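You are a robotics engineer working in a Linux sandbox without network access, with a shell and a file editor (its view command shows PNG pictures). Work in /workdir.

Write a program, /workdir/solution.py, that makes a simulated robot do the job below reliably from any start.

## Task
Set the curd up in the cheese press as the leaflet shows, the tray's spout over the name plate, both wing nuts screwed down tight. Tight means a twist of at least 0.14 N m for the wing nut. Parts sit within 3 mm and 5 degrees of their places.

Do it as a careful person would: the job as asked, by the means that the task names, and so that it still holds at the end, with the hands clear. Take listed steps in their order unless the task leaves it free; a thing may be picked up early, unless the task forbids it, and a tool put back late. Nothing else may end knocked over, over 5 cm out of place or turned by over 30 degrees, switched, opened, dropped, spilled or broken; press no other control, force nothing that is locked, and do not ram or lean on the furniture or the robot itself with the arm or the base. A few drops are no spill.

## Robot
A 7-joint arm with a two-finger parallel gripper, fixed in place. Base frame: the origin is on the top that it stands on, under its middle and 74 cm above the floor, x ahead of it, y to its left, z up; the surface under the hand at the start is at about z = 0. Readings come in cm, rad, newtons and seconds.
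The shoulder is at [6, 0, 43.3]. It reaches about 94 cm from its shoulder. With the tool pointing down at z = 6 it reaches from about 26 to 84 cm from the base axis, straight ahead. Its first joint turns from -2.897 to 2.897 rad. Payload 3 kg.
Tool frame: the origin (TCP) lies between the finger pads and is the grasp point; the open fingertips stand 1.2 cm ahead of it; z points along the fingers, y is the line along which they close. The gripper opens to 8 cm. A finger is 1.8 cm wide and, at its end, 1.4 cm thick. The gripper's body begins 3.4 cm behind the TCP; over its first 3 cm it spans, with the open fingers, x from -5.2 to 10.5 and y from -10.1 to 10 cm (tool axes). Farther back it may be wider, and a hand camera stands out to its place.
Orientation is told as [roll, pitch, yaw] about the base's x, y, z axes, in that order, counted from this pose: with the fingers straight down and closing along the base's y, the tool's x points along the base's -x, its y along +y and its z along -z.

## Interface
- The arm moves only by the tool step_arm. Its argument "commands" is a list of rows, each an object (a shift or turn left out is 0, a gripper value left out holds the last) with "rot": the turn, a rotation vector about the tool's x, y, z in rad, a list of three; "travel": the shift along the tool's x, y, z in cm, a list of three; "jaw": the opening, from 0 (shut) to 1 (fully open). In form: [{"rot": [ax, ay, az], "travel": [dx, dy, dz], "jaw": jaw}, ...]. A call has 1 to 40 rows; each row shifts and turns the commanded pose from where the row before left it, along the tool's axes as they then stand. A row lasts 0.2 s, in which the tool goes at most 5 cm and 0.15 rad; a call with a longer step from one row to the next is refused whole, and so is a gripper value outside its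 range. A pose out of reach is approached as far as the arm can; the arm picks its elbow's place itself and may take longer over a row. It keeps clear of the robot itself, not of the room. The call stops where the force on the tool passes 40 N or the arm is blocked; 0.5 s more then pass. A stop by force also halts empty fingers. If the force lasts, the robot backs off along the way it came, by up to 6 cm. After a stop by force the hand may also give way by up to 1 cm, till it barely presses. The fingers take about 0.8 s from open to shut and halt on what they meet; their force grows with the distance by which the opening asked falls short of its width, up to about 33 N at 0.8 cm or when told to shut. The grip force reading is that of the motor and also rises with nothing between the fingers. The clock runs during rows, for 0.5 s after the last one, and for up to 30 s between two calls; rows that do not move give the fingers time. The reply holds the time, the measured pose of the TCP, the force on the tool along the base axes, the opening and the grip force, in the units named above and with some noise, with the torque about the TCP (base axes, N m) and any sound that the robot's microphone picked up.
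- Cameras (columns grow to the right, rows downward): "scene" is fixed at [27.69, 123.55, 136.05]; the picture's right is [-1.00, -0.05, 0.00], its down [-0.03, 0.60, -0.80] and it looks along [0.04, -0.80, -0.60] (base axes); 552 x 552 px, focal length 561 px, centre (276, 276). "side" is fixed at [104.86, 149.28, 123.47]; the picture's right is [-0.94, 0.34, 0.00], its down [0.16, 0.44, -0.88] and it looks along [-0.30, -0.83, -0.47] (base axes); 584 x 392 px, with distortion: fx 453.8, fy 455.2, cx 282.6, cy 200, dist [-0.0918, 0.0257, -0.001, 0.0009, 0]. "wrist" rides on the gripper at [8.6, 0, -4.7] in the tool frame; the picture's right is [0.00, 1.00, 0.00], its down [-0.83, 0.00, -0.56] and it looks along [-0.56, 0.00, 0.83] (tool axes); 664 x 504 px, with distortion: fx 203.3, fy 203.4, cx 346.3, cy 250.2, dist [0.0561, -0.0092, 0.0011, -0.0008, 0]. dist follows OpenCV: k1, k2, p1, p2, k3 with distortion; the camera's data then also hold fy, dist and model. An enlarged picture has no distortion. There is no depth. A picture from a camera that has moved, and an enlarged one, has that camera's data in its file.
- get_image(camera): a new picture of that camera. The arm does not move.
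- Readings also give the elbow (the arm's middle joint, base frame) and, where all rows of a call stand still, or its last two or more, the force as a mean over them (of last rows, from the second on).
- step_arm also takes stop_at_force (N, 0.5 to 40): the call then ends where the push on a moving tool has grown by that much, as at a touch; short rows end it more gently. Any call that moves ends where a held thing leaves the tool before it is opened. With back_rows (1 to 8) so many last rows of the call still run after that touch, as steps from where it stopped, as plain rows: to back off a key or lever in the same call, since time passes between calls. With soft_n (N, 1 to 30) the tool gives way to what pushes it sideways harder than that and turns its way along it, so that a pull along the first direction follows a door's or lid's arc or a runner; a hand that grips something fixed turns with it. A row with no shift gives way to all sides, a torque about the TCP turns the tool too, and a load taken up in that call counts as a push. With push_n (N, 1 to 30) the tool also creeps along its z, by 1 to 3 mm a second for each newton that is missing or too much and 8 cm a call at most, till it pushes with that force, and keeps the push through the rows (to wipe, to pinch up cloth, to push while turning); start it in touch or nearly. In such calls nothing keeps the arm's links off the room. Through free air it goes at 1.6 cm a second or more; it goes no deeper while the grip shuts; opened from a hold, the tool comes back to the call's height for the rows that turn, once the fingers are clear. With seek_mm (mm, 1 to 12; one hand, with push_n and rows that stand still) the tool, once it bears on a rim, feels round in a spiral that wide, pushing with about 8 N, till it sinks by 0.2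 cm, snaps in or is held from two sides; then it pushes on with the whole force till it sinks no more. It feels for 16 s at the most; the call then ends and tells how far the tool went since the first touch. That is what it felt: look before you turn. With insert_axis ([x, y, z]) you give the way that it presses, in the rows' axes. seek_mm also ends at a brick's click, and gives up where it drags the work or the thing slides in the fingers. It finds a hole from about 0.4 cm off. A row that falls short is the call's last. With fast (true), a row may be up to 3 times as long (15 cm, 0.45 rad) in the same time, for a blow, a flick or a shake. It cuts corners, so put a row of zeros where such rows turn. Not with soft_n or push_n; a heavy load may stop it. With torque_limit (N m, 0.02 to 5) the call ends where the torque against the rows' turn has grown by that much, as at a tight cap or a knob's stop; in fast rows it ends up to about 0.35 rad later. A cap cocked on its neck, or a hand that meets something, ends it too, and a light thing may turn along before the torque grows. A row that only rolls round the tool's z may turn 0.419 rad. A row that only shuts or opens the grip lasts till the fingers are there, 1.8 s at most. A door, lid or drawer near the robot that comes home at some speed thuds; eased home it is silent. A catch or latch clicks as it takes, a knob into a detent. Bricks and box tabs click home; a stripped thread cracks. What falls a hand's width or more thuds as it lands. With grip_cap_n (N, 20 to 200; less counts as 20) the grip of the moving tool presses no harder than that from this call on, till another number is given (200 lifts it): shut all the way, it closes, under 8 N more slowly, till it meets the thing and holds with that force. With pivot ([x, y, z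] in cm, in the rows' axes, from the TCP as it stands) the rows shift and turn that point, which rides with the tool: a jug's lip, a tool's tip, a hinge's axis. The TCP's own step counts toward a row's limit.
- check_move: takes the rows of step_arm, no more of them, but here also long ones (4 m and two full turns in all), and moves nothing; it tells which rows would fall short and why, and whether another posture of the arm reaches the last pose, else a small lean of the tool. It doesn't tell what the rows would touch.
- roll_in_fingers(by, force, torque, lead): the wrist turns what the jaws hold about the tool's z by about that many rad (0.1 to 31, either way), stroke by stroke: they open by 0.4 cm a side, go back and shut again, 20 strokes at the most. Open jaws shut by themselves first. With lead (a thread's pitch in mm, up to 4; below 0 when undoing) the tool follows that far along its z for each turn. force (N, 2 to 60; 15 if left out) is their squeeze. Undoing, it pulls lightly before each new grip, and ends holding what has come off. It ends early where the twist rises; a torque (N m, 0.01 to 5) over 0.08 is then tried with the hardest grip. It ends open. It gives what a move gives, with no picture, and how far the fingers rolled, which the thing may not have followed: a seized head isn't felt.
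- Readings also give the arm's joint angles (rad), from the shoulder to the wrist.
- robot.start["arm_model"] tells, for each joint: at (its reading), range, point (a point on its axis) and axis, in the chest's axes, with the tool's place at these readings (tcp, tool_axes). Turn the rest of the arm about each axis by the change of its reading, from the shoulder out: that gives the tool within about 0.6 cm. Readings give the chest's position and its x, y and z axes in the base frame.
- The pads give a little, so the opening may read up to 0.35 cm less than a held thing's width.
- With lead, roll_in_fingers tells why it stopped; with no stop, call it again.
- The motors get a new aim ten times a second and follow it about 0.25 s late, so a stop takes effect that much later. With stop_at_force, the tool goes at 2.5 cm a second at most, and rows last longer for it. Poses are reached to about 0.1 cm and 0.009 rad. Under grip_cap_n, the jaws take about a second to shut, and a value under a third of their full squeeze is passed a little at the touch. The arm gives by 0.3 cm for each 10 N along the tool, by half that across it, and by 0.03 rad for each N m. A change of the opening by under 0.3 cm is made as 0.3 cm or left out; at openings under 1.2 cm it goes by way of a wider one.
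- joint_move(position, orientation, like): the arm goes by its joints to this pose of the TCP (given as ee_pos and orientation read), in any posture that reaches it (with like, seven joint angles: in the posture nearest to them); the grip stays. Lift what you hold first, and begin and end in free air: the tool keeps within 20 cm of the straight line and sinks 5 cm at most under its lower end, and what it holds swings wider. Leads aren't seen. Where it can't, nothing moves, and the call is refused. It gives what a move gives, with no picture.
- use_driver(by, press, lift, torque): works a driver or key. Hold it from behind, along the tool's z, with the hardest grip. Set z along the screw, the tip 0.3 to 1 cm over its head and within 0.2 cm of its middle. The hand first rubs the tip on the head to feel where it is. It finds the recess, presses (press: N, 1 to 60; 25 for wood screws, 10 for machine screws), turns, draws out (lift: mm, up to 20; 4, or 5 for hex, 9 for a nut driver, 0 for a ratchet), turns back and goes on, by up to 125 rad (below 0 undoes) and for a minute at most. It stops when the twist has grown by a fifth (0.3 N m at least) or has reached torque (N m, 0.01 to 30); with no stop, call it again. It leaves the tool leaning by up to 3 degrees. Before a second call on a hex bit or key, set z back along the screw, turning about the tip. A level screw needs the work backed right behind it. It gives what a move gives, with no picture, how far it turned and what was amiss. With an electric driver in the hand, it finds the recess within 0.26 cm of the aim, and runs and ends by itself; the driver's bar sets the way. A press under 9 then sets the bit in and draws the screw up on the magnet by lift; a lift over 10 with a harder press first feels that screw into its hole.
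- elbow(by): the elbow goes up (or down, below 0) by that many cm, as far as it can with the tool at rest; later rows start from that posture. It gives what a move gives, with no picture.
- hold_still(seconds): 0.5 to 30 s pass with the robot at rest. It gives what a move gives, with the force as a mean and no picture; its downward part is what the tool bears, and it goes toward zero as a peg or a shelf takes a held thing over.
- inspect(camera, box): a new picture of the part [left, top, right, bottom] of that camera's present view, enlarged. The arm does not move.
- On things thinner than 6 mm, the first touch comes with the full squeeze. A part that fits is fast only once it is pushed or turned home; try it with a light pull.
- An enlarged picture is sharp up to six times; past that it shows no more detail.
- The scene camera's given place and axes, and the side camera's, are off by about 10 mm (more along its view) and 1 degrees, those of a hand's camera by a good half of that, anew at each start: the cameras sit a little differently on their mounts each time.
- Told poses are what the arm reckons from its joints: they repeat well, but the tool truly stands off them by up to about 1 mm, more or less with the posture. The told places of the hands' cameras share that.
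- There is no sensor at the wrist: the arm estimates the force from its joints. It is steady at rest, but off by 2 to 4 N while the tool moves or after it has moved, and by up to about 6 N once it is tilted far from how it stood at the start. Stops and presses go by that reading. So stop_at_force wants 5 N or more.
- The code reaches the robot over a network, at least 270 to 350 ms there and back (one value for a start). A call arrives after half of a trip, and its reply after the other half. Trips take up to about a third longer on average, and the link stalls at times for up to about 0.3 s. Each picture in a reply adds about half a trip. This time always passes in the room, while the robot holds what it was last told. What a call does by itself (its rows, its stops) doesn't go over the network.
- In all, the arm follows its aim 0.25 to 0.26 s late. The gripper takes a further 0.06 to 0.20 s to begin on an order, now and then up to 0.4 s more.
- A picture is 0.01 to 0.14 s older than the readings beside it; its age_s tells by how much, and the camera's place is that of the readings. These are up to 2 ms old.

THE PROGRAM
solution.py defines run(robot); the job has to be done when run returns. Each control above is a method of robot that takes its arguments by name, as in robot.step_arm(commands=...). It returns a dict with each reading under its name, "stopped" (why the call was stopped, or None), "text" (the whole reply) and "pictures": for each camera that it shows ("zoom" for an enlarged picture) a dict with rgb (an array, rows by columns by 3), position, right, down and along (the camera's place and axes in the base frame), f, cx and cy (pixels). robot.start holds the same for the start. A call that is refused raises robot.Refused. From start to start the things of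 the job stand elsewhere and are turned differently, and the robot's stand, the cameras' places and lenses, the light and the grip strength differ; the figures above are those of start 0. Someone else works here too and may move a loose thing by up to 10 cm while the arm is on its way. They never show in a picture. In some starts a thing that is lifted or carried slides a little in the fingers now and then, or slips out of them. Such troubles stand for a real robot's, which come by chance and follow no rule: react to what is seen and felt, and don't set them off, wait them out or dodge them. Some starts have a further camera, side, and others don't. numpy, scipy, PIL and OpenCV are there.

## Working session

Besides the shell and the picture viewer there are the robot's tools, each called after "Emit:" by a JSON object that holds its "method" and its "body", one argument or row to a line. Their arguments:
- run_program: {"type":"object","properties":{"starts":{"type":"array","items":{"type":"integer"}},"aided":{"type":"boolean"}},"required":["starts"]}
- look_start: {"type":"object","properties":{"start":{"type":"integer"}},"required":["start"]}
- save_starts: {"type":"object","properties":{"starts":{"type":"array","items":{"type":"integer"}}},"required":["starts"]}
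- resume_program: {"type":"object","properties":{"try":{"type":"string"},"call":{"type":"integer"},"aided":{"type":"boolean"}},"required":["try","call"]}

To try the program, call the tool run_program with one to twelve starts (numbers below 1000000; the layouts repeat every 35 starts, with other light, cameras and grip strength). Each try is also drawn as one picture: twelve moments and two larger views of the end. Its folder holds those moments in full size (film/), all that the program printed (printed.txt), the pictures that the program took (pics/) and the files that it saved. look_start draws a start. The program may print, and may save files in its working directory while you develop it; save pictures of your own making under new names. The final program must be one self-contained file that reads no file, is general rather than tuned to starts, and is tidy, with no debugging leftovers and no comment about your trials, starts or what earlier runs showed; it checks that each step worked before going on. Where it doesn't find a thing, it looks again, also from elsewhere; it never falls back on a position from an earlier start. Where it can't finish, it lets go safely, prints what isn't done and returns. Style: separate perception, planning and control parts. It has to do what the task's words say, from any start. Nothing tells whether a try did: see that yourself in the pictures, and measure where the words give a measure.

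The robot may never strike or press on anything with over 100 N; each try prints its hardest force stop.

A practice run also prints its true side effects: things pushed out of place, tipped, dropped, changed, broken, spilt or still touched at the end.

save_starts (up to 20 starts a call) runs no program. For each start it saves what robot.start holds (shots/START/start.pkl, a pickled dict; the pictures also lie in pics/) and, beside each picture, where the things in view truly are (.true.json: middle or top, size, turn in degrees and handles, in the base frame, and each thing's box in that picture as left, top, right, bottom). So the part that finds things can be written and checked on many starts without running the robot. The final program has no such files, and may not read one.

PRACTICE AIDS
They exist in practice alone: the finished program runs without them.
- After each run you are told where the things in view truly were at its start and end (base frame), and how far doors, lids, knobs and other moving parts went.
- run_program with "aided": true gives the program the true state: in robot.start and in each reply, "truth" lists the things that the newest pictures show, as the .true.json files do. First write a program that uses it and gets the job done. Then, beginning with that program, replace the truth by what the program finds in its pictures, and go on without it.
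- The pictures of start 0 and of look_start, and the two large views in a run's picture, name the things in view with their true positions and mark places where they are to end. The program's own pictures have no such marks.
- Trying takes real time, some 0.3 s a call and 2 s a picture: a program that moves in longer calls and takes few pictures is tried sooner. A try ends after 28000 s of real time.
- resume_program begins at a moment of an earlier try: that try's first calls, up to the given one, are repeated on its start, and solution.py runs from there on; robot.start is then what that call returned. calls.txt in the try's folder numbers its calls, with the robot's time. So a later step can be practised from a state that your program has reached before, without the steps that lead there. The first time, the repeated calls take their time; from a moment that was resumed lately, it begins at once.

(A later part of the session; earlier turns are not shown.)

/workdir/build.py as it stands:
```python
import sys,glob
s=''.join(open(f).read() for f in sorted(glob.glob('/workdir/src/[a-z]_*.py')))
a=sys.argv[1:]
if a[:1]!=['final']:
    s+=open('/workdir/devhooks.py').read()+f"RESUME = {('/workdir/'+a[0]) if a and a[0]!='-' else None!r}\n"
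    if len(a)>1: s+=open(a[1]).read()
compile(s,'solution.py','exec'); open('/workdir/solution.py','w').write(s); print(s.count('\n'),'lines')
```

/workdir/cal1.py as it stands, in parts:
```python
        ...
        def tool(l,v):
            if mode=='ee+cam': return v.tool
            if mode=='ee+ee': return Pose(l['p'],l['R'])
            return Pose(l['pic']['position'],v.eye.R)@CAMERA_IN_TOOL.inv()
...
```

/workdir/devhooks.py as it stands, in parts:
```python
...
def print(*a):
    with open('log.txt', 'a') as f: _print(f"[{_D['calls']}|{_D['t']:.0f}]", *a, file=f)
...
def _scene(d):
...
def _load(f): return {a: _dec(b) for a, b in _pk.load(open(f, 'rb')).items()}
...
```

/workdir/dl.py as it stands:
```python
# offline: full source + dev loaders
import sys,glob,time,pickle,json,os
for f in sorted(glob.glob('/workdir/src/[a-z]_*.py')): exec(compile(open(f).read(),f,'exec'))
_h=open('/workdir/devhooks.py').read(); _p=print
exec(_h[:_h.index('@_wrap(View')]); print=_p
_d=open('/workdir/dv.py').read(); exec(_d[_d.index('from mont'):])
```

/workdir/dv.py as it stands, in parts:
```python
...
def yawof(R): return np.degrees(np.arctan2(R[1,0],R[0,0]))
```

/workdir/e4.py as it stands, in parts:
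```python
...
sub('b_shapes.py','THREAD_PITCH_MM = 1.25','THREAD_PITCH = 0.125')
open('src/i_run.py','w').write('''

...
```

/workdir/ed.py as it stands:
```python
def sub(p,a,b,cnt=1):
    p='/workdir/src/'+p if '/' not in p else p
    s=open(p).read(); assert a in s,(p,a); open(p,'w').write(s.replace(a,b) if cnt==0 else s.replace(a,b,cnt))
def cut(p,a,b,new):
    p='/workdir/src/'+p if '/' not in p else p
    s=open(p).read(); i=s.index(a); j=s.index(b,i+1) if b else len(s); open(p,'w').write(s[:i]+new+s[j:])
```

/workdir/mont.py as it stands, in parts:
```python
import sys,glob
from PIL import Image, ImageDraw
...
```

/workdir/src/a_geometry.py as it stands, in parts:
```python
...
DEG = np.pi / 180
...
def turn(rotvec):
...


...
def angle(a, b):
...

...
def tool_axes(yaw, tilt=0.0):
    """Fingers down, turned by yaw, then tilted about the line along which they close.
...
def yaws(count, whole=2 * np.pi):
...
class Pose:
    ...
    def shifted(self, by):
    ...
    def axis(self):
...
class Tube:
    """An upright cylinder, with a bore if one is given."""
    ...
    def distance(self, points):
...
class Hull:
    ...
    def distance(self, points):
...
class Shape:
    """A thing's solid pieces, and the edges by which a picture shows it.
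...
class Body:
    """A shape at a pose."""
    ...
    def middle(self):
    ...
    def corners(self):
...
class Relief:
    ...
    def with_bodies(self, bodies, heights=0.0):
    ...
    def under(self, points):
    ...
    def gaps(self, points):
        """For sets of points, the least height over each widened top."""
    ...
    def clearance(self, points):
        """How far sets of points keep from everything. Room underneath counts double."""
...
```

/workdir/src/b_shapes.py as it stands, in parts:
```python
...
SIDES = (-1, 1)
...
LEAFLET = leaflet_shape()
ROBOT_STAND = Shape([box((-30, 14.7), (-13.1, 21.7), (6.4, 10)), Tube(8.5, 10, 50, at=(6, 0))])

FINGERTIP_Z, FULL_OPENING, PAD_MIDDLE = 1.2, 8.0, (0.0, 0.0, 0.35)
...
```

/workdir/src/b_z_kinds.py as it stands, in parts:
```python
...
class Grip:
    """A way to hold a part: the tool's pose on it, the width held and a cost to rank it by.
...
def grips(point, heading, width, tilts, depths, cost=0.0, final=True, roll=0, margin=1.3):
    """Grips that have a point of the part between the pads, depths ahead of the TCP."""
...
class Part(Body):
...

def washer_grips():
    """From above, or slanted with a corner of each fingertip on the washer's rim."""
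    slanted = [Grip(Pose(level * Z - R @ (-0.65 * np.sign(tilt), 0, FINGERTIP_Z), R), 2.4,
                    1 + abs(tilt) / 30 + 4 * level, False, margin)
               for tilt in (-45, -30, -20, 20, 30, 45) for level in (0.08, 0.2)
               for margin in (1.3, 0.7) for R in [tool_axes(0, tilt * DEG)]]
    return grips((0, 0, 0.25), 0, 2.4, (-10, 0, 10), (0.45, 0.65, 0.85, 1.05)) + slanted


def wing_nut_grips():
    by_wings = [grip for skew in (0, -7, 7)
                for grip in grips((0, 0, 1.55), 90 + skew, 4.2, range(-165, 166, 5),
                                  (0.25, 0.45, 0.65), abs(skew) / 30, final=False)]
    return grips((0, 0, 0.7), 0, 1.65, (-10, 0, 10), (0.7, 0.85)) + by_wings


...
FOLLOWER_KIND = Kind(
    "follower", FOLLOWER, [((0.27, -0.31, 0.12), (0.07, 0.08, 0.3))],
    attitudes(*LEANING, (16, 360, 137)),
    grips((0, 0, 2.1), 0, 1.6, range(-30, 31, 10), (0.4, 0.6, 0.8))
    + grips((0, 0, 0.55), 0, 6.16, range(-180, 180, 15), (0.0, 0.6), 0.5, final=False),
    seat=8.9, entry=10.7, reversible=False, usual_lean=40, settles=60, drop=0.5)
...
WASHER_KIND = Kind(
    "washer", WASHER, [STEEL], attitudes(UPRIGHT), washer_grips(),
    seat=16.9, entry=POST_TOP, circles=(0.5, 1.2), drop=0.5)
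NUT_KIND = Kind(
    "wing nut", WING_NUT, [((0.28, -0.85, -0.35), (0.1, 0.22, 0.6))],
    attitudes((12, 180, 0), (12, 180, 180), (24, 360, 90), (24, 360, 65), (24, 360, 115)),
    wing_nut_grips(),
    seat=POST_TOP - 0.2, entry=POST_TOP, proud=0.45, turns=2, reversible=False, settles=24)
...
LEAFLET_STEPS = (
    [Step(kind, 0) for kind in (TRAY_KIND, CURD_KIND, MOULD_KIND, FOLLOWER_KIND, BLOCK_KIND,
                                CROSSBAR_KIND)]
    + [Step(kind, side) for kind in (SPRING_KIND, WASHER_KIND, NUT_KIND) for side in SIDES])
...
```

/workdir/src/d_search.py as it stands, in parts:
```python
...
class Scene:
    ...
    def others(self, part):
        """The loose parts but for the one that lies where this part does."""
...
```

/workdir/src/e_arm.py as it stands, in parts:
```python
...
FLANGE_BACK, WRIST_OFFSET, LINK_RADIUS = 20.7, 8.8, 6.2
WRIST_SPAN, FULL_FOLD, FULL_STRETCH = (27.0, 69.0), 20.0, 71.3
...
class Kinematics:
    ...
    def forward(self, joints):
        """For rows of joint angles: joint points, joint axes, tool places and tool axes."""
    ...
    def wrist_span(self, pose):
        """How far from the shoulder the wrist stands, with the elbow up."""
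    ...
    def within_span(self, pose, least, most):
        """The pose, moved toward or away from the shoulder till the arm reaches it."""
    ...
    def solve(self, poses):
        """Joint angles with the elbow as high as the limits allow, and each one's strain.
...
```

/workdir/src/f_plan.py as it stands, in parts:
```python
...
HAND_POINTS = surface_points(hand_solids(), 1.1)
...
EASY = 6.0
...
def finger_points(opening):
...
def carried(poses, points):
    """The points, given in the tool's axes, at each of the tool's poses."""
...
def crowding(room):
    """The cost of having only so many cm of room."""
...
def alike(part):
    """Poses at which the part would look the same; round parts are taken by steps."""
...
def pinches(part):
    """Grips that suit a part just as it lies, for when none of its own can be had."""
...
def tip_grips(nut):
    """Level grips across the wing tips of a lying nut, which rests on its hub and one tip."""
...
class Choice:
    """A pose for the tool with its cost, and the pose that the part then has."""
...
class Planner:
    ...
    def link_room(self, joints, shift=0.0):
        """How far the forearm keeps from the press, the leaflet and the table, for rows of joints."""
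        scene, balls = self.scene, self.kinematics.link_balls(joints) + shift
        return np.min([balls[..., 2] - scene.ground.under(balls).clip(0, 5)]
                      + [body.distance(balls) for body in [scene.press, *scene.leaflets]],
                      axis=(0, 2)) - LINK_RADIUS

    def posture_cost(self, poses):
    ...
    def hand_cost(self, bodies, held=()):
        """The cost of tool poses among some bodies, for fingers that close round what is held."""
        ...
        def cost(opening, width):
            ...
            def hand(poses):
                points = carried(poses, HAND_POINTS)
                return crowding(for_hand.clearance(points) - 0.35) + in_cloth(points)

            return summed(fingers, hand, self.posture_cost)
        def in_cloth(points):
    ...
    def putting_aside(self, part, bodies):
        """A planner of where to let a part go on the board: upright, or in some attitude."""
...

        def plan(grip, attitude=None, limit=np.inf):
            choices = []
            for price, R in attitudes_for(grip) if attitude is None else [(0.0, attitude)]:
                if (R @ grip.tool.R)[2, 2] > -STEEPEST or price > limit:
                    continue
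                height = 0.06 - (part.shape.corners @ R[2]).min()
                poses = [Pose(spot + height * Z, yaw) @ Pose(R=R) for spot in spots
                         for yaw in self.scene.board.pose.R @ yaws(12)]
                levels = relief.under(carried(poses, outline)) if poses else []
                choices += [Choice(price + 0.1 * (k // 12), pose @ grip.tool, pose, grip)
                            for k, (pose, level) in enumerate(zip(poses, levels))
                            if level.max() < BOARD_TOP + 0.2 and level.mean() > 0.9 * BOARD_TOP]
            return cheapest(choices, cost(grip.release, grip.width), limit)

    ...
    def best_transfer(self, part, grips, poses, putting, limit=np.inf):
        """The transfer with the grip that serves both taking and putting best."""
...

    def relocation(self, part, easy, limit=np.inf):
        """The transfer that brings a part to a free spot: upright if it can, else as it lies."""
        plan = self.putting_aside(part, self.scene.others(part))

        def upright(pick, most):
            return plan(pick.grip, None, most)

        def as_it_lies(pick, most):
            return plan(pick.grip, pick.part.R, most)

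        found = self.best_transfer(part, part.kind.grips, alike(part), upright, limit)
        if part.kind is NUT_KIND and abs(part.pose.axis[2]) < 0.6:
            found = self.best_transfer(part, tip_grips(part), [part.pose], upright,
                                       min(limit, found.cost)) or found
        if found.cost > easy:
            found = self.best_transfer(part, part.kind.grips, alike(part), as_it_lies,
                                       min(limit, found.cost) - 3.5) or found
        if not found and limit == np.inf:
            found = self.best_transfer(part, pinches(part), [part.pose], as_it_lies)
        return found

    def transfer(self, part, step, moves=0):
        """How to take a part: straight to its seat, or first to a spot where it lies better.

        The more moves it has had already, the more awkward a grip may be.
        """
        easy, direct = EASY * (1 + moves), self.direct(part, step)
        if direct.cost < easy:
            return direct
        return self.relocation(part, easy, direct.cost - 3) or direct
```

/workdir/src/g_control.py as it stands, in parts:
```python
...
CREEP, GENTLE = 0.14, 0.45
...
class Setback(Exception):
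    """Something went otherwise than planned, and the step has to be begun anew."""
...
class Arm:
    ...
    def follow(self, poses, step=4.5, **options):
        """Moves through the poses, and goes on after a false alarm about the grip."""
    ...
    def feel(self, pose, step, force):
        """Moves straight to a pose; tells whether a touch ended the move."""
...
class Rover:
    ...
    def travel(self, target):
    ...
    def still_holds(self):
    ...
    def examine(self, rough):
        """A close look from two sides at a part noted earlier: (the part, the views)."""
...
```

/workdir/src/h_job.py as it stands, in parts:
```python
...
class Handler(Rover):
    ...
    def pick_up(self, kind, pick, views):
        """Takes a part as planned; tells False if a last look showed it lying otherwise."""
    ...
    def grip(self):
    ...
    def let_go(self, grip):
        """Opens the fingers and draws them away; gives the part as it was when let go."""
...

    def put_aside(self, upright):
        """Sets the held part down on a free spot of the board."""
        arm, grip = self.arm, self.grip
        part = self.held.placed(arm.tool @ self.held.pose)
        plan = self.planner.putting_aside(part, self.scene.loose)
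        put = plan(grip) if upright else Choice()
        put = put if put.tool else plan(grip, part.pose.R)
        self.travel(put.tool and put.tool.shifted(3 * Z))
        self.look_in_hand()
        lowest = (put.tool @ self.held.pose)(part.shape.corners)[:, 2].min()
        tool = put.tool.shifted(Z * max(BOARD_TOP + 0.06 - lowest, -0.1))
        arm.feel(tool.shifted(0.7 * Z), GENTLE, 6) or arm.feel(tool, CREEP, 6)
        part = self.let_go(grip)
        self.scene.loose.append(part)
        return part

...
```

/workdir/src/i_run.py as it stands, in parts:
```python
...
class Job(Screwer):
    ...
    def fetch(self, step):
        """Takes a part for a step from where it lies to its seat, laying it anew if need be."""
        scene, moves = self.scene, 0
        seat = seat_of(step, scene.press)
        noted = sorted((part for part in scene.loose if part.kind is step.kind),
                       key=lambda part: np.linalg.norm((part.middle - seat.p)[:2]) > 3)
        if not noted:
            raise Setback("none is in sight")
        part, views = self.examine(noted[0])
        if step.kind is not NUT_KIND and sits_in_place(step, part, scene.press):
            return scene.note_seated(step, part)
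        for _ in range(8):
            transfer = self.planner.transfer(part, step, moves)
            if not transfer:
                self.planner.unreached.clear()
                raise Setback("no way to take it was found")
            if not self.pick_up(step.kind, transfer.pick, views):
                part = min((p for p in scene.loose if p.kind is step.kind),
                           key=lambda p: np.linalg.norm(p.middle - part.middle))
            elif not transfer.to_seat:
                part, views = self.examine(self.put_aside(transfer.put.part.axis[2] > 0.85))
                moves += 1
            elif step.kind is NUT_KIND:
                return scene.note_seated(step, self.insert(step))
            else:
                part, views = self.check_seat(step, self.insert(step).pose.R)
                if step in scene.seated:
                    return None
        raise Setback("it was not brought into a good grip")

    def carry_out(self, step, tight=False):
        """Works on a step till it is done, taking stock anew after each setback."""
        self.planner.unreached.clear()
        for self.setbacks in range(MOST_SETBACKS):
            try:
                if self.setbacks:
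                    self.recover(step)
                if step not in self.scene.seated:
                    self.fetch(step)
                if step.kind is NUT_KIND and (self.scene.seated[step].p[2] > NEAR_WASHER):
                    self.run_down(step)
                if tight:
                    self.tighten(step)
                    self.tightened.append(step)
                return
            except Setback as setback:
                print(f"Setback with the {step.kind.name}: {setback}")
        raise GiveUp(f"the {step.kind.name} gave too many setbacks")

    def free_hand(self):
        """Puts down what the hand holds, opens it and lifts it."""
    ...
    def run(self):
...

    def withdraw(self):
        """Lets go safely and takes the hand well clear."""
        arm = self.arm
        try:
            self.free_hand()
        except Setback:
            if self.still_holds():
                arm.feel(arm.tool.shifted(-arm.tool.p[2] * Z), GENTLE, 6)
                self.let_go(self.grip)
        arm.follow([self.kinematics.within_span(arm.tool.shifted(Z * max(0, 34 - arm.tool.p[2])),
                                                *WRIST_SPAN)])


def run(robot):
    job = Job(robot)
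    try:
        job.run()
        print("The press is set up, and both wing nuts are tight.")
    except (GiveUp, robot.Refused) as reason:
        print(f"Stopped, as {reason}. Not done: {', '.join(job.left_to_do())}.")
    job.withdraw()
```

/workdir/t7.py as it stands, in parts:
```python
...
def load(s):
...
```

View /tmp/a.png

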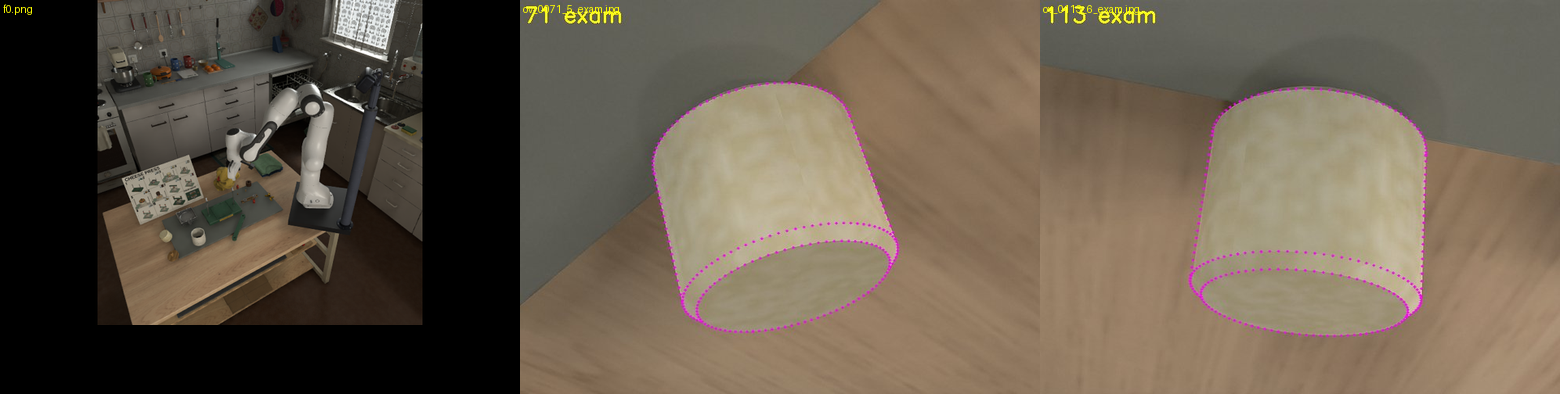

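```bash
cd /workdir && cat > x_r.py <<'EOF'
exec(open('dl.py').read())
np.set_printoptions(precision=2,suppress=True,linewidth=160)
R='runs/026_start52/'; st=pickle.load(open(R+'start.pkl','rb')); K=Kinematics(st)
d=_load(R+'exam_71.pkl'); S=_scene(d); P=Planner(K,S); part=d['part']; t=P.transfer(part,LEAFLET_STEPS[1]); T=t.pick.tool
q,s=K.solve([T]); print(T.p,T.R,q,s,K.wrist_span(T),P.link_room(q)); print(K.forward(q)[0][0][3:]); print('posts',S.press.pose([(-8.5,0,18),(8.5,0,18)]))
print([(p.kind.name,p.middle) for p in S.loose if p.middle[0]>60],part.middle); print(S.leaflets[0].corners[:4])
R='runs/026_start46/'; st=pickle.load(open(R+'start.pkl','rb')); K=Kinematics(st)
d=_load(R+'exam_743.pkl'); S=_scene(d); P=Planner(K,S); part=d['part']; print(S.press.pose.p,yawof(S.press.pose.R))
ff=S.standing.with_bodies(S.others(part)); fh=ff.with_bodies([S.stand,part])
for g in WASHER_KIND.grips[12:]:
    poses=[p@g.tool for p in alike(part) if p.axis[2]>0]
    a=ff.clearance(carried(poses,finger_points(g.opening))); b=fh.clearance(carried(poses,HAND_POINTS))-.35; c=P.posture_cost(poses); sh=ff.gaps(carried(poses,finger_points(2.4)))[0]
    k=np.argmax(np.minimum(a,b)); print(round(angle(g.tool.axis,-Z)/DEG),g.margin,g.cost, a[k].round(2),b[k].round(2),c[k].round(1),sh[k].round(2), a.max().round(2),b.max().round(2))
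EOF
python3 x_r.py
```

```text
[80.49 41.21  4.16] [[ 0.61  0.5   0.61]
 [ 0.35 -0.87  0.35]
 [ 0.71 -0.   -0.71]] [[ 0.49  1.61  0.03  0.75  0.02 -0.   -3.2 ]] [1.18] 71.2277411434671 [1.96]
[[33.45 15.07 33.94]
 [62.17 31.24 12.58]
 [62.17 31.24 12.58]
 [74.36 37.68 11.23]]
posts [[62.89 21.89 17.98]
 [50.88  9.86 17.98]]
[('mould', array([62.33, 39.08,  4.49])), ('follower', array([72.41, 51.9 ,  1.97])), ('curd', array([81.5 , 41.73,  3.03]))] [81.5  41.73  3.03]
[[102.18  35.19  -0.05]
 [ 73.34   4.66  -0.14]
 [ 80.24  -1.94  26.38]
 [109.08  28.6   26.47]]
[29.   41.52 -0.04] -90.04725508863717
45 1.3 2.82 -2.59 -4.07 inf -1.3 0.12 -4.07
45 0.7 2.82 -2.59 -4.07 inf -1.3 0.12 -4.07
45 1.3 3.3 -2.35 -3.83 inf -1.18 0.36 -3.83
45 0.7 3.3 -2.35 -3.83 inf -1.18 0.36 -3.83
30 1.3 2.32 0.0 0.15 inf 0.06 0.12 0.15
30 0.7 2.32 0.0 0.15 inf 0.06 0.12 0.15
30 1.3 2.8 0.0 0.15 inf 0.18 0.36 0.15
30 0.7 2.8 0.0 0.15 inf 0.18 0.36 0.15
20 1.3 1.9866666666666666 -4.43 -0.1 0.9 -2.21 0.12 -0.1
20 0.7 1.9866666666666666 -4.43 -0.1 0.9 -2.21 0.12 -0.1
20 1.3 2.466666666666667 -4.19 -0.1 0.8 -2.09 0.36 -0.1
20 0.7 2.466666666666667 -4.19 -0.1 0.8 -2.09 0.36 -0.1
20 1.3 1.9866666666666666 -3.99 0.52 inf -1.77 0.12 0.52
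20 0.7 1.9866666666666666 -3.54 0.52 inf -1.77 0.12 0.52
20 1.3 2.466666666666667 -3.75 0.52 inf -1.65 0.36 0.52
20 0.7 2.466666666666667 -3.3 0.52 inf -1.65 0.36 0.52
30 1.3 2.32 -3.78 -0.1 inf -1.57 0.12 0.52
30 0.7 2.32 -3.13 -0.1 inf -1.57 0.12 0.52
30 1.3 2.8 -3.54 -0.1 inf -1.45 0.36 0.52
30 0.7 2.8 -2.89 -0.1 inf -1.45 0.36 0.52
45 1.3 2.82 0.12 -0.41 inf 0.06 0.12 0.38
45 0.7 2.82 0.12 -0.41 inf 0.06 0.12 0.38
45 1.3 3.3 0.25 -0.17 0.1 0.18 0.36 0.52
45 0.7 3.3 0.36 -0.17 0.1 0.18 0.36 0.52
```

```bash
cd /workdir && grep SURVEY runs/026_start52/log.txt | sed 's/  */ /g' | grep -o "mou\[[^]]*\]" | tr '\n' ' '; cat > x_r.py <<'EOF'
exec(open('dl.py').read())
np.set_printoptions(precision=2,suppress=True,linewidth=160)
R='runs/026_start46/'; st=pickle.load(open(R+'start.pkl','rb')); K=Kinematics(st)
d=_load(R+'exam_743.pkl'); S=_scene(d); P=Planner(K,S); part=d['part']
ff=S.standing.with_bodies(S.others(part)); fh=ff.with_bodies([S.stand,part])
for tilt in (-20,-17,-14,-10,10,14,17,20):
  for aside in (-.6,0,.6):
    R=tool_axes(0,tilt*DEG); T=Pose(-R@(aside,0,1.2),R); T=T.shifted(Z*(0.08-T(finger_points(2.4))[:,2].min()))
    poses=[p@T for p in alike(part) if p.axis[2]>0]
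    a=ff.clearance(carried(poses,finger_points(3.1))); b=fh.clearance(carried(poses,HAND_POINTS))-.35; c=P.posture_cost(poses)
    k=np.argmax(np.minimum(a,b)); print(tilt,aside,a[k].round(2),b[k].round(2),c[k].round(1),K.solve([poses[k]])[0][0])
EOF
python3 x_r.py
```

```text
mou[-20. -13.] mou[-20. -13.] mou[-20. -13.] mou[-20. -13.] mou[-20. -13.] mou[-21. -13.] mou[-21. -12.] mou[-21. -13.] mou[-21. -13.] -20 -0.6 0.12 0.15 inf [ 0.35  0.85  0.27  2.69 -0.18 -0.58 -0.87]
-20 0 0.12 -0.1 0.9 [ 0.24  0.84  0.33  2.66 -0.23 -0.42 -1.13]
-20 0.6 -4.43 -0.1 0.9 [ 0.53  0.7   0.32  2.47  1.04  0.16 -2.84]
-17 -0.6 0.12 0.15 0.7 [ 0.32  0.81  0.29  2.67 -0.2  -0.4  -1.1 ]
-17 0 0.12 -0.35 0.7 [ 0.34  0.81  0.29  2.66 -0.2  -0.4  -1.08]
-17 0.6 -4.43 -0.1 0.7 [ 0.4   0.72  0.42  2.53  0.7   0.02 -2.56]
-14 -0.6 0.12 -0.22 0.6 [ 0.41  0.78  0.24  2.66 -0.16 -0.37 -1.06]
-14 0 -4.12 -0.1 inf [ 0.94  0.8  -0.04  2.68  0.03 -0.58  0.14]
-14 0.6 -4.43 -0.1 0.4 [ 0.41  0.72  0.39  2.57  0.42 -0.05 -2.29]
-10 -0.6 -3.98 0.15 0.8 [ 0.92  0.76 -0.02  2.69  0.02 -0.48  0.13]
-10 0 -4.21 -0.35 0.7 [ 0.92  0.76 -0.02  2.67  0.02 -0.46  0.13]
-10 0.6 -4.43 -1.74 0.3 [ 0.51  0.71  0.29  2.6   0.18 -0.1  -2.04]
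10 -0.6 -3.41 -0.35 0.7 [ 0.88  0.76 -0.12  2.63 -0.4  -0.44 -3.24]
10 0 0.05 -0.22 0.8 [ 0.88  0.76 -0.13  2.65 -0.4  -0.45 -3.25]
10 0.6 -1.47 0.52 0.8 [ 0.86  0.76 -0.03  2.68 -0.11 -0.48 -3.21]
14 -0.6 -3.2 -0.35 1.2 [ 0.87  0.8  -0.12  2.65 -0.38 -0.55 -3.27]
14 0 -3.65 0.52 inf [ 0.85  0.8  -0.02  2.68 -0.11 -0.58 -3.22]
14 0.6 -1.47 0.15 inf [ 0.85  0.8  -0.02  2.7  -0.11 -0.6  -3.23]
17 -0.6 -3.06 -0.35 inf [ 0.83  0.82 -0.1   2.66 -0.36 -0.63 -3.32]
17 0 -3.52 0.15 inf [ 0.84  0.82 -0.02  2.69 -0.11 -0.67 -3.24]
17 0.6 -1.47 0.15 inf [ 0.84  0.83 -0.02  2.71 -0.11 -0.68 -3.24]
20 -0.6 -3.54 0.52 inf [ 0.82  0.85 -0.01  2.69 -0.11 -0.74 -3.25]
20 0 -2.91 0.15 inf [ 0.82  0.85 -0.01  2.71 -0.11 -0.76 -3.25]
20 0.6 -1.47 -0.1 inf [ 0.82  0.85 -0.01  2.72 -0.11 -0.77 -3.25]
```

```bash
cd /workdir && cat > x_e.py <<'EOF'
from ed import sub, cut
cut('src/b_z_kinds.py','def washer_grips():','def wing_nut_grips():','''def washer_grips():
    """From above; where that is cramped, slanted or with a corner of each fingertip."""
    found = grips((0, 0, 0.25), 0, 2.4, (-10, 0, 10), (0.45, 0.65, 0.85, 1.05))
    for side, tilt, aside in itertools.product(SIDES, (5, 10, 14, 17, 20, 25, 30, 45), (-0.6, 0, 0.6)):
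        R = tool_axes(0, side * tilt * DEG)
        level = 0.08 + (0.65 + aside) * np.sin(tilt * DEG)
        if level < 0.3:
            tool = Pose(level * Z - R @ (side * aside, 0, FINGERTIP_Z), R)
            found += [Grip(tool, 2.4, 2.3 - margin + abs(aside) + tilt / 30 + 4 * level, False, margin)
                      for margin in (1.3, 0.7)]
    return found


''')
f='src/f_plan.py'
sub(f,'''"""How far the forearm keeps from the press, the leaflet and the table, for rows of joints."""''','''"""How far the forearm keeps from everything, for rows of joint angles."""''')
sub(f,'''        return np.min([balls[..., 2] - scene.ground.under(balls).clip(0, 5)]
                      + [body.distance(balls) for body in [scene.press, *scene.leaflets]],
                      axis=(0, 2)) - LINK_RADIUS
''','''        tall = [body for body in [scene.press, *scene.leaflets, *scene.loose]
                if body.corners[:, 2].max() > 4]
        return np.min([balls[..., 2] - scene.ground.under(balls).clip(0, 5)]
                      + [body.distance(balls) for body in tall], axis=(0, 2)) - LINK_RADIUS
''')
s=open(f).read()+'''
    def among(self, loose):
        """A planner for the same scene with only these parts lying about."""
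        scene = copy.copy(self.scene)
        scene.loose = loose
        return Planner(self.kinematics, scene)

    def in_the_way(self, part, step):
        """The neighbours that bar the way in which a part could otherwise be taken."""
        pick = self.among([part]).transfer(part, step).pick

        def bars(other):
            cost = self.among([other]).hand_cost([other], [part])
            return np.isinf(cost(pick.grip.opening, pick.grip.width)([pick.tool])[0])

        return [other for other in self.scene.others(part) if pick and bars(other)]
'''
open(f,'w').write(s)
sub('src/b_shapes.py','ROBOT_STAND = ','KEPT_FREE = Shape([Tube(9, 0, 2)])\nROBOT_STAND = ')
sub('src/h_job.py','def put_aside(self, upright):','def put_aside(self, upright, avoided=()):')
sub('src/h_job.py','putting_aside(part, self.scene.loose)','putting_aside(part, [*self.scene.loose, *avoided])')
sub('src/i_run.py','''                self.planner.unreached.clear()
                raise Setback("no way to take it was found")
            if not self.pick_up(''','''                self.planner.unreached.clear()
                self.make_room(part, step)
            elif not self.pick_up(''')
sub('src/i_run.py','''    def carry_out(''','''    def make_room(self, part, step):
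        """Moves aside a neighbour that keeps the hand from a part."""
        for rough in self.planner.in_the_way(part, step):
            neighbour, views = self.examine(rough)
            transfer = self.planner.relocation(neighbour, EASY)
            if transfer:
                if self.pick_up(neighbour.kind, transfer.pick, views):
                    self.put_aside(transfer.put.part.axis[2] > 0.85,
                                   [Body(KEPT_FREE, Pose(p.middle * (1, 1, 0)))
                                    for p in (part, neighbour)])
                return
        raise Setback("no way to take it was found")

    def carry_out(''')
EOF
python3 x_e.py; cat > x_r.py <<'EOF'
exec(open('dl.py').read())
np.set_printoptions(precision=2,suppress=True,linewidth=160)
R='runs/026_start46/'; st=pickle.load(open(R+'start.pkl','rb')); K=Kinematics(st)
d=_load(R+'exam_743.pkl'); S=_scene(d); P=Planner(K,S); part=d['part'];t0=time.time(); t=P.transfer(part,LEAFLET_STEPS[9]); print(t.cost,t.pick and angle(t.pick.tool.axis,-Z)/DEG,time.time()-t0)
R='runs/026_start52/'; st=pickle.load(open(R+'start.pkl','rb')); K=Kinematics(st)
d=_load(R+'exam_71.pkl'); S=_scene(d); P=Planner(K,S); part=d['part']; t=P.transfer(part,LEAFLET_STEPS[1]); print(t.cost,time.time()-t0)
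print([p.kind.name for p in P.in_the_way(part,LEAFLET_STEPS[1])],time.time()-t0)
fo=[p for p in S.loose if p.kind is FOLLOWER_KIND][0]; t=P.among([fo]).transfer(fo,LEAFLET_STEPS[3]); print(fo.middle,fo.pose.axis,t.cost,t.to_seat,time.time()-t0)
EOF
python3 x_r.py; for r in runs/02[3-6]_start*; do awk -v r=${r#runs/} '/STEP/{k=$3} k=="wing" && /exam /{e=$0; sub(/.*axis/,"",e); sub(/\] \[.*/,"]",e)} k=="wing" && /plan seat/{if(p)print r,p,"ok"; p=$0; sub(/cpu.*/,"",p); sub(/plan seat=/,"",p); p=p e} k=="wing" && p && /close False|Setback/{x=$0; sub(/.*(close False|nut:)/,"",x); print r,p,"FAIL",x; p=""} END{if(p)print r,p,"ok"}' $r/log.txt; done | sed 's/  */ /g; s/\[ /[/g; s/|[0-9]*\]/]/; s/_start/s/' > /tmp/nuts.txt; grep -c . /tmp/nuts.txt; grep -c "True" /tmp/nuts.txt; grep FAIL /tmp/nuts.txt | cut -c1-170
```

```text
inf None 1.6440086364746094
inf 35.16970443725586
['mould'] 68.05606865882874
[72.41 51.9   1.97] [0.16 0.16 0.97] 3.6970765899848677 False 69.51006317138672
44
12
026s45 [423] False 2.9+0.3 tilt 45>45 lean 90 grip [-0.15 0.86 1.15] w 3.3 [-0.97 -0.24 -0. ] FAIL 3.340034093138046 1.47 19.9
026s45 [515] True 0.8+0.2 tilt 0>0 lean 0 grip [0. 0. 1.4] w 1.6 [-0. -0. 1.] FAIL the wing nut is not where it was noted
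026s45 [637] False 3.1+0.2 tilt 29>29 lean 79 grip [-1.19 1.16 0.94] w 3.3 [-0.62 -0.76 0.18] FAIL 3.277878110819109 2.12 19.6
026s49 [544] False 2.7+0.1 tilt 0>0 lean 90 grip [0.85 1.41 1.37] w 3.3 [0.41 -0.91 0. ] FAIL 3.268748010632625 0.0 26.2
026s50 [1039] False 3.2+0.5 tilt 45>33 lean 12 grip [-0.21 0.64 1.56] w 4.1 [-0.46 0.89 -0. ] FAIL the wing nut was not lifted
026s53 [501] False 2.3+0.3 tilt 45>45 lean 90 grip [-0.65 0.61 1.18] w 3.5 [-0.26 0.97 -0. ] FAIL the hand was stopped on its way
026s53 [534] False 2.2+0.3 tilt 45>45 lean 90 grip [-0.65 0.61 1.18] w 3.5 [-0.27 0.96 -0. ] FAIL the hand was stopped on its way
026s53 [596] False 2.4+1.0 tilt 25>47 lean 18 grip [-0.21 0.71 1.32] w 4.1 [-1. 0.02 -0.01] FAIL the wing nut was not liftedawk: fatal: cannot open file `runs/023_start44/log.txt' for reading: No such file or directory
awk: fatal: cannot open file `runs/024_start44/log.txt' for reading: No such file or directory
```

```bash
cd /workdir && grep -v True /tmp/nuts.txt | cut -c4-125; ls runs/026_start45/ov_*exam* | tail -8; python3 mont.py 4 400 runs/026_start45/ov_0423*exam* $(ls runs/026_start45/ov_0[45]*exam* | awk -F'ov_' '$2>"0424"' | head -3) runs/026_start45/ov_0637*exam* runs/026_start49/ov_0544*exam* runs/026_start49/ov_0597*exam* runs/026_start53/ov_0596*exam*
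```

```text
s43 [426] False 2.0+0.1 tilt 25>25 lean 90 grip [0.96 0.85 0.88] w 3.5 [0.05 -1. -0.01] ok
s43 [452] False 2.7+1.0 tilt 25>47 lean 18 grip [0.21 0.7 1.32] w 4.1 [1. 0.05 0.01] ok
s43 [567] False 4.3+0.1 tilt 0>0 lean 95 grip [-1.16 1.31 0.67] w 1.5 [-0.95 -0.28 -0.1 ] ok
s43 [590] False 1.4+0.2 tilt 0>0 lean 126 grip [-0.03 0.65 0.58] w 4.2 [-0.66 0.47 -0.59] ok
s43 [616] False 2.6+0.9 tilt 40>32 lean 18 grip [-0.18 0.57 1.56] w 4.1 [-0.75 0.66 -0. ] ok
s45 [423] False 2.9+0.3 tilt 45>45 lean 90 grip [-0.15 0.86 1.15] w 3.3 [-0.97 -0.24 -0. ] FAIL 3.340034093138046 1.47 19.
s45 [461] False 1.7+0.1 tilt 0>0 lean 90 grip [0.65 1.05 1.34] w 3.5 [-0.67 0.74 0. ] ok
s45 [482] False 2.8+0.5 tilt 45>33 lean 12 grip [0.17 0.55 1.64] w 4.1 [-0.67 0.74 -0.01] ok
s45 [637] False 3.1+0.2 tilt 29>29 lean 79 grip [-1.19 1.16 0.94] w 3.3 [-0.62 -0.76 0.18] FAIL 3.277878110819109 2.12 19.
s45 [681] False 3.4+0.1 tilt 47>47 lean 83 grip [-1.12 1.41 0.85] w 3.4 [-0.98 -0.16 0.12] ok
s45 [713] False 3.2+1.0 tilt 25>46 lean 18 grip [-0.22 0.69 1.33] w 4.1 [0.99 0.17 0.01] ok
s47 [443] False 1.8+0.1 tilt 25>25 lean 90 grip [0.95 0.85 0.93] w 3.5 [0.17 -0.99 -0.01] ok
s47 [475] False 2.3+2.0 tilt 15>51 lean 24 grip [0.19 0.68 1.12] w 4.1 [0.92 0.4 0. ] ok
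s47 [582] False 2.8+0.5 tilt 45>33 lean 12 grip [0.21 0.66 1.63] w 4.1 [-0.03 -1. -0.01] ok
s49 [544] False 2.7+0.1 tilt 0>0 lean 90 grip [0.85 1.41 1.37] w 3.3 [0.41 -0.91 0. ] FAIL 3.268748010632625 0.0 26.2
s49 [597] False 2.2+0.1 tilt 0>0 lean 90 grip [-0.76 1.02 1.3 ] w 3.5 [-0.02 -1. -0. ] ok
s49 [624] False 2.7+2.1 tilt 15>51 lean 24 grip [-0.21 0.67 1.12] w 4.1 [0.51 0.86 -0. ] ok
s49 [731] False 1.9+0.1 tilt 25>25 lean 90 grip [0.97 0.84 0.87] w 3.5 [-0.85 -0.53 -0.01] ok
s49 [756] False 2.7+2.0 tilt 15>51 lean 24 grip [0.2 0.67 1.12] w 4.1 [1. 0.03 0. ] ok
s50 [1008] False 1.9+0.1 tilt 25>25 lean 90 grip [-0.4 1.01 1.74] w 3.4 [0.87 -0.5 0.01] ok
s50 [1039] False 3.2+0.5 tilt 45>33 lean 12 grip [-0.21 0.64 1.56] w 4.1 [-0.46 0.89 -0. ] FAIL the wing nut was not lifte
s50 [1087] False 1.5+0.2 tilt 0>0 lean 126 grip [-0.06 0.65 0.58] w 4.2 [0.45 -0.68 -0.59] ok
s50 [1113] False 1.5+0.2 tilt 0>0 lean 126 grip [-0.04 0.65 0.58] w 4.2 [0.67 0.45 -0.59] ok
s50 [1139] False 1.7+0.1 tilt 0>0 lean 126 grip [0.08 0.65 0.58] w 4.2 [0.73 -0.34 -0.59] ok
s50 [1161] False 4.0+3.2 tilt 60>42 lean 24 grip [0.01 0.89 1.15] w 4.2 [-0.35 -0.73 -0.59] ok
s50 [1271] False 2.2+0.1 tilt 0>0 lean 90 grip [0.74 1.03 1.32] w 3.5 [0.87 0.49 0. ] ok
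s50 [1301] False 2.8+1.0 tilt 25>47 lean 18 grip [0.22 0.7 1.32] w 4.1 [-0.86 0.51 -0.01] ok
s53 [501] False 2.3+0.3 tilt 45>45 lean 90 grip [-0.65 0.61 1.18] w 3.5 [-0.26 0.97 -0. ] FAIL the hand was stopped on its
s53 [534] False 2.2+0.3 tilt 45>45 lean 90 grip [-0.65 0.61 1.18] w 3.5 [-0.27 0.96 -0. ] FAIL the hand was stopped on its
s53 [571] False 2.2+0.3 tilt 45>45 lean 90 grip [-0.65 0.62 1.18] w 3.5 [-0.27 0.96 -0. ] ok
s53 [596] False 2.4+1.0 tilt 25>47 lean 18 grip [-0.21 0.71 1.32] w 4.1 [-1. 0.02 -0.01] FAIL the wing nut was not lifted
s53 [655] False 3.3+1.0 tilt 25>47 lean 18 grip [-0.23 0.7 1.32] w 4.1 [0.75 -0.67 0. ] ok
runs/026_start45/ov_0423_0_exam.jpg
runs/026_start45/ov_0461_2_exam.jpg
runs/026_start45/ov_0482_5_exam.jpg
runs/026_start45/ov_0515_8_exam.jpg
runs/026_start45/ov_0637_7_exam.jpg
runs/026_start45/ov_0681_9_exam.jpg
runs/026_start45/ov_0713_2_exam.jpg
runs/026_start45/ov_0740_5_exam.jpg
```

View /tmp/a.png

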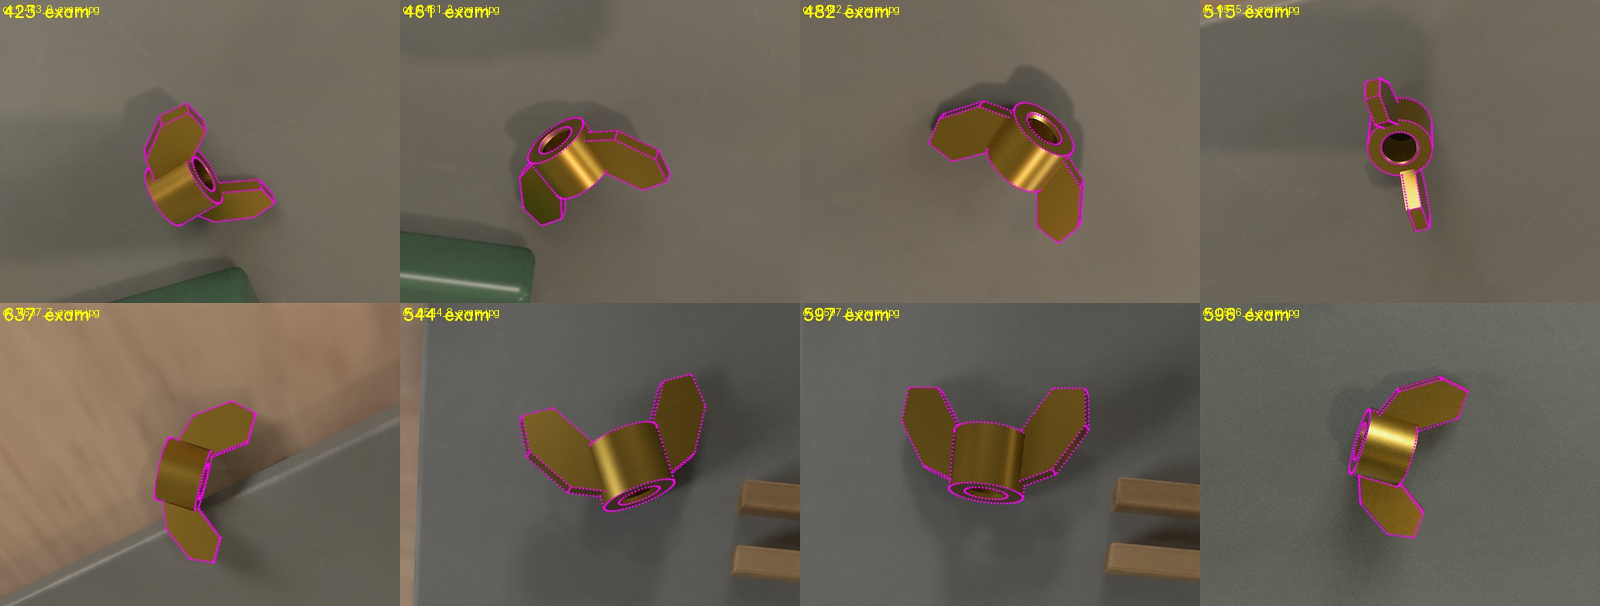

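```bash
cd /workdir && cat > x_e.py <<'EOF'
from ed import sub, cut
sub('src/b_z_kinds.py','''    return grips((0, 0, 0.7), 0, 1.65, (-10, 0, 10), (0.7, 0.85)) + by_wings
''','''    end_to_end = [grip for spin in range(-30, 31, 10) for side in SIDES
                  for grip in grips((0, 0, 0.8), spin, 1.6, (0,), (0.52, 0.65, 0.8),
                                    (spin / 30) ** 2, False, side * 90, 1.7)]
    return grips((0, 0, 0.7), 0, 1.65, (-10, 0, 10), (0.7, 0.85)) + by_wings + end_to_end
''')
f='src/f_plan.py'
sub(f,'''                return crowding(for_hand.clearance(points) - 0.35) + in_cloth(points)
''','''                room = for_hand.clearance(points)
                return np.where(room < 0.24, np.inf, crowding(room - 0.35).clip(0, 7)) + in_cloth(points)
''')
sub(f,'def plan(grip, attitude=None, limit=np.inf):','def plan(grip, attitude=None, limit=np.inf, turns=yaws(12)):')
sub(f,'self.scene.board.pose.R @ yaws(12)]','self.scene.board.pose.R @ turns]')
cut(f,'    def relocation(','    def transfer(','''    def standing_up(self, part, limit=np.inf):
        """The transfer that stands a part upright on a free spot."""
        plan = self.putting_aside(part, self.scene.others(part))

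        def upright(pick, most):
            return plan(pick.grip, None, most)

        found = self.best_transfer(part, part.kind.grips, alike(part), upright, limit)
        if part.kind is NUT_KIND and abs(part.pose.axis[2]) < 0.6:
            found = self.best_transfer(part, tip_grips(part), [part.pose], upright,
                                       min(limit, found.cost)) or found
        return found

    def relocation(self, part, easy, limit=np.inf):
        """The transfer that brings a part to a free spot: upright if it can, else as it lies."""
        plan, found = self.putting_aside(part, self.scene.others(part)), self.standing_up(part, limit)

        def as_it_lies(pick, most):
            return plan(pick.grip, pick.part.R, most)

        if found.cost > easy:
            found = self.best_transfer(part, part.kind.grips, alike(part), as_it_lies,
                                       min(limit, found.cost) - 3.5) or found
        if not found and limit == np.inf:
            found = self.best_transfer(part, pinches(part), [part.pose], as_it_lies)
        return found

    def laying_down(self, part, grip, upright, avoided=()):
        """Where to let a held part go: upright, or else so that it is easily stood up later."""
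        plan = self.putting_aside(part, [*self.scene.loose, *avoided])
        found = plan(grip) if upright else Choice()
        if found.tool:
            return found
        attitude = part.pose.R
        if part.kind is NUT_KIND and part.pose.axis[2] < -0.9:
            attitude = turn(attitude[:, 0] * 30 * DEG) @ attitude
        for put in sorted((plan(grip, attitude, turns=R[None]) for R in yaws(12)),
                          key=lambda put: put.cost):
            if put.cost < found.cost > 0.8 * EASY:
                later = self.standing_up(Part(part.kind, put.part), min(found.cost, 2 * EASY)).cost
                if put.cost + min(later, 2 * EASY) < found.cost:
                    found = dataclasses.replace(put, cost=put.cost + min(later, 2 * EASY))
        return found

''')
cut('src/h_job.py','        plan = self.planner.putting_aside(part','        self.travel(put.tool and','''        put = self.planner.laying_down(part, grip, upright, avoided)
''')
cut('src/i_run.py','    def withdraw(','def run(robot)','''    def withdraw(self):
        """Lets go safely and takes the hand well clear."""
        arm = self.arm
        try:
            self.free_hand()
        except (Setback, arm.robot.Refused):
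            if self.still_holds():
                arm.feel(arm.tool.shifted(-arm.tool.p[2] * Z), GENTLE, 6)
                self.let_go(self.grip)
        clear = arm.tool.shifted(Z * max(0, 34 - arm.tool.p[2]))
        arm.follow([self.kinematics.within_span(clear, FULL_FOLD, WRIST_SPAN[1])])


''')
EOF
python3 x_e.py; cat > x_r.py <<'EOF'
exec(open('dl.py').read())
np.set_printoptions(precision=2,suppress=True,linewidth=160)
for R,f,k in (('46','743',9),('45','423',10),('45','637',10),('49','544',10),('49','731',10),('53','501',10),('43','426',10),('43','567',10),('47','443',10),('50','1008',10),('50','1087',10),('50','1271',10)):
    R=f'runs/026_start{R}/'; st=pickle.load(open(R+'start.pkl','rb')); K=Kinematics(st)
    d=_load(R+f'exam_{f}.pkl'); S=_scene(d); P=Planner(K,S); part=d['part'];t0=time.time(); t=P.transfer(part,LEAFLET_STEPS[k]); o=f'{R[-3:]}{f} {t.cost:.1f}'
    if t:
        o+=f' w {t.pick.grip.width:.2f} tilt {angle(t.pick.tool.axis,-Z)/DEG:.0f} lean {angle(t.put.part.axis,Z)/DEG:.0f} {time.time()-t0:.0f}s'
        if t.put.part.axis[2]<0.85:
            S.loose=S.others(part); p=P.laying_down(Part(part.kind,t.pick.part),t.pick.grip,False); o+=f' lay {p.cost:.1f} {time.time()-t0:.0f}s'
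    print(o,flush=True)
EOF
python3 x_r.py
```

```text
46/743 14.3 w 2.40 tilt 25 lean 0 1s
45/423 2.0 w 1.60 tilt 3 lean 90 1s lay 1.8 3s
45/637 3.3 w 3.28 tilt 29 lean 79 1s lay 2.5 2s
49/544 1.6 w 1.60 tilt 3 lean 90 2s lay 2.1 4s
49/731 1.4 w 1.60 tilt 17 lean 90 2s lay 2.1 4s
53/501 1.6 w 1.60 tilt 18 lean 90 1s lay 2.2 3s
43/426 2.4 w 1.60 tilt 17 lean 90 2s lay 1.8 3s
43/567 4.4 w 1.48 tilt 0 lean 95 2s lay 3.3 5s
47/443 1.9 w 3.49 tilt 25 lean 90 2s lay 2.7 4s
50/1008 1.5 w 1.60 tilt 20 lean 90 1s lay 2.1 3s
50/1087 1.6 w 4.19 tilt 0 lean 126 2s lay 4.8 11s
50/1271 2.3 w 3.47 tilt 0 lean 90 1s lay 2.6 4s
```

```bash
cd /workdir && python3 build.py && timeout 560 python3 mock.py runs/010_start6/survey_41.pkl 6 2>&1 | tail -5; tail -4 /tmp/mock/log.txt | cut -c1-200; grep -c Setback /tmp/mock/log.txt; python3 build.py
```

```text
2935 lines
[672|645]    stroke -1 z 17.53 True left 0 T/w/gf 0.0/5.2/0 0.8999999999999999/1.95/15
[676|648]   nut -1 z 17.53 d [-0. -0.  0.] dyaw 0 sup 0.80 q [ 1.06  0.45 -0.    2.13 -0.    0.56 -2.62]
[678|649] The press is set up, and both wing nuts are tight.
[681|650] END cpu 51
0
2935 lines
```

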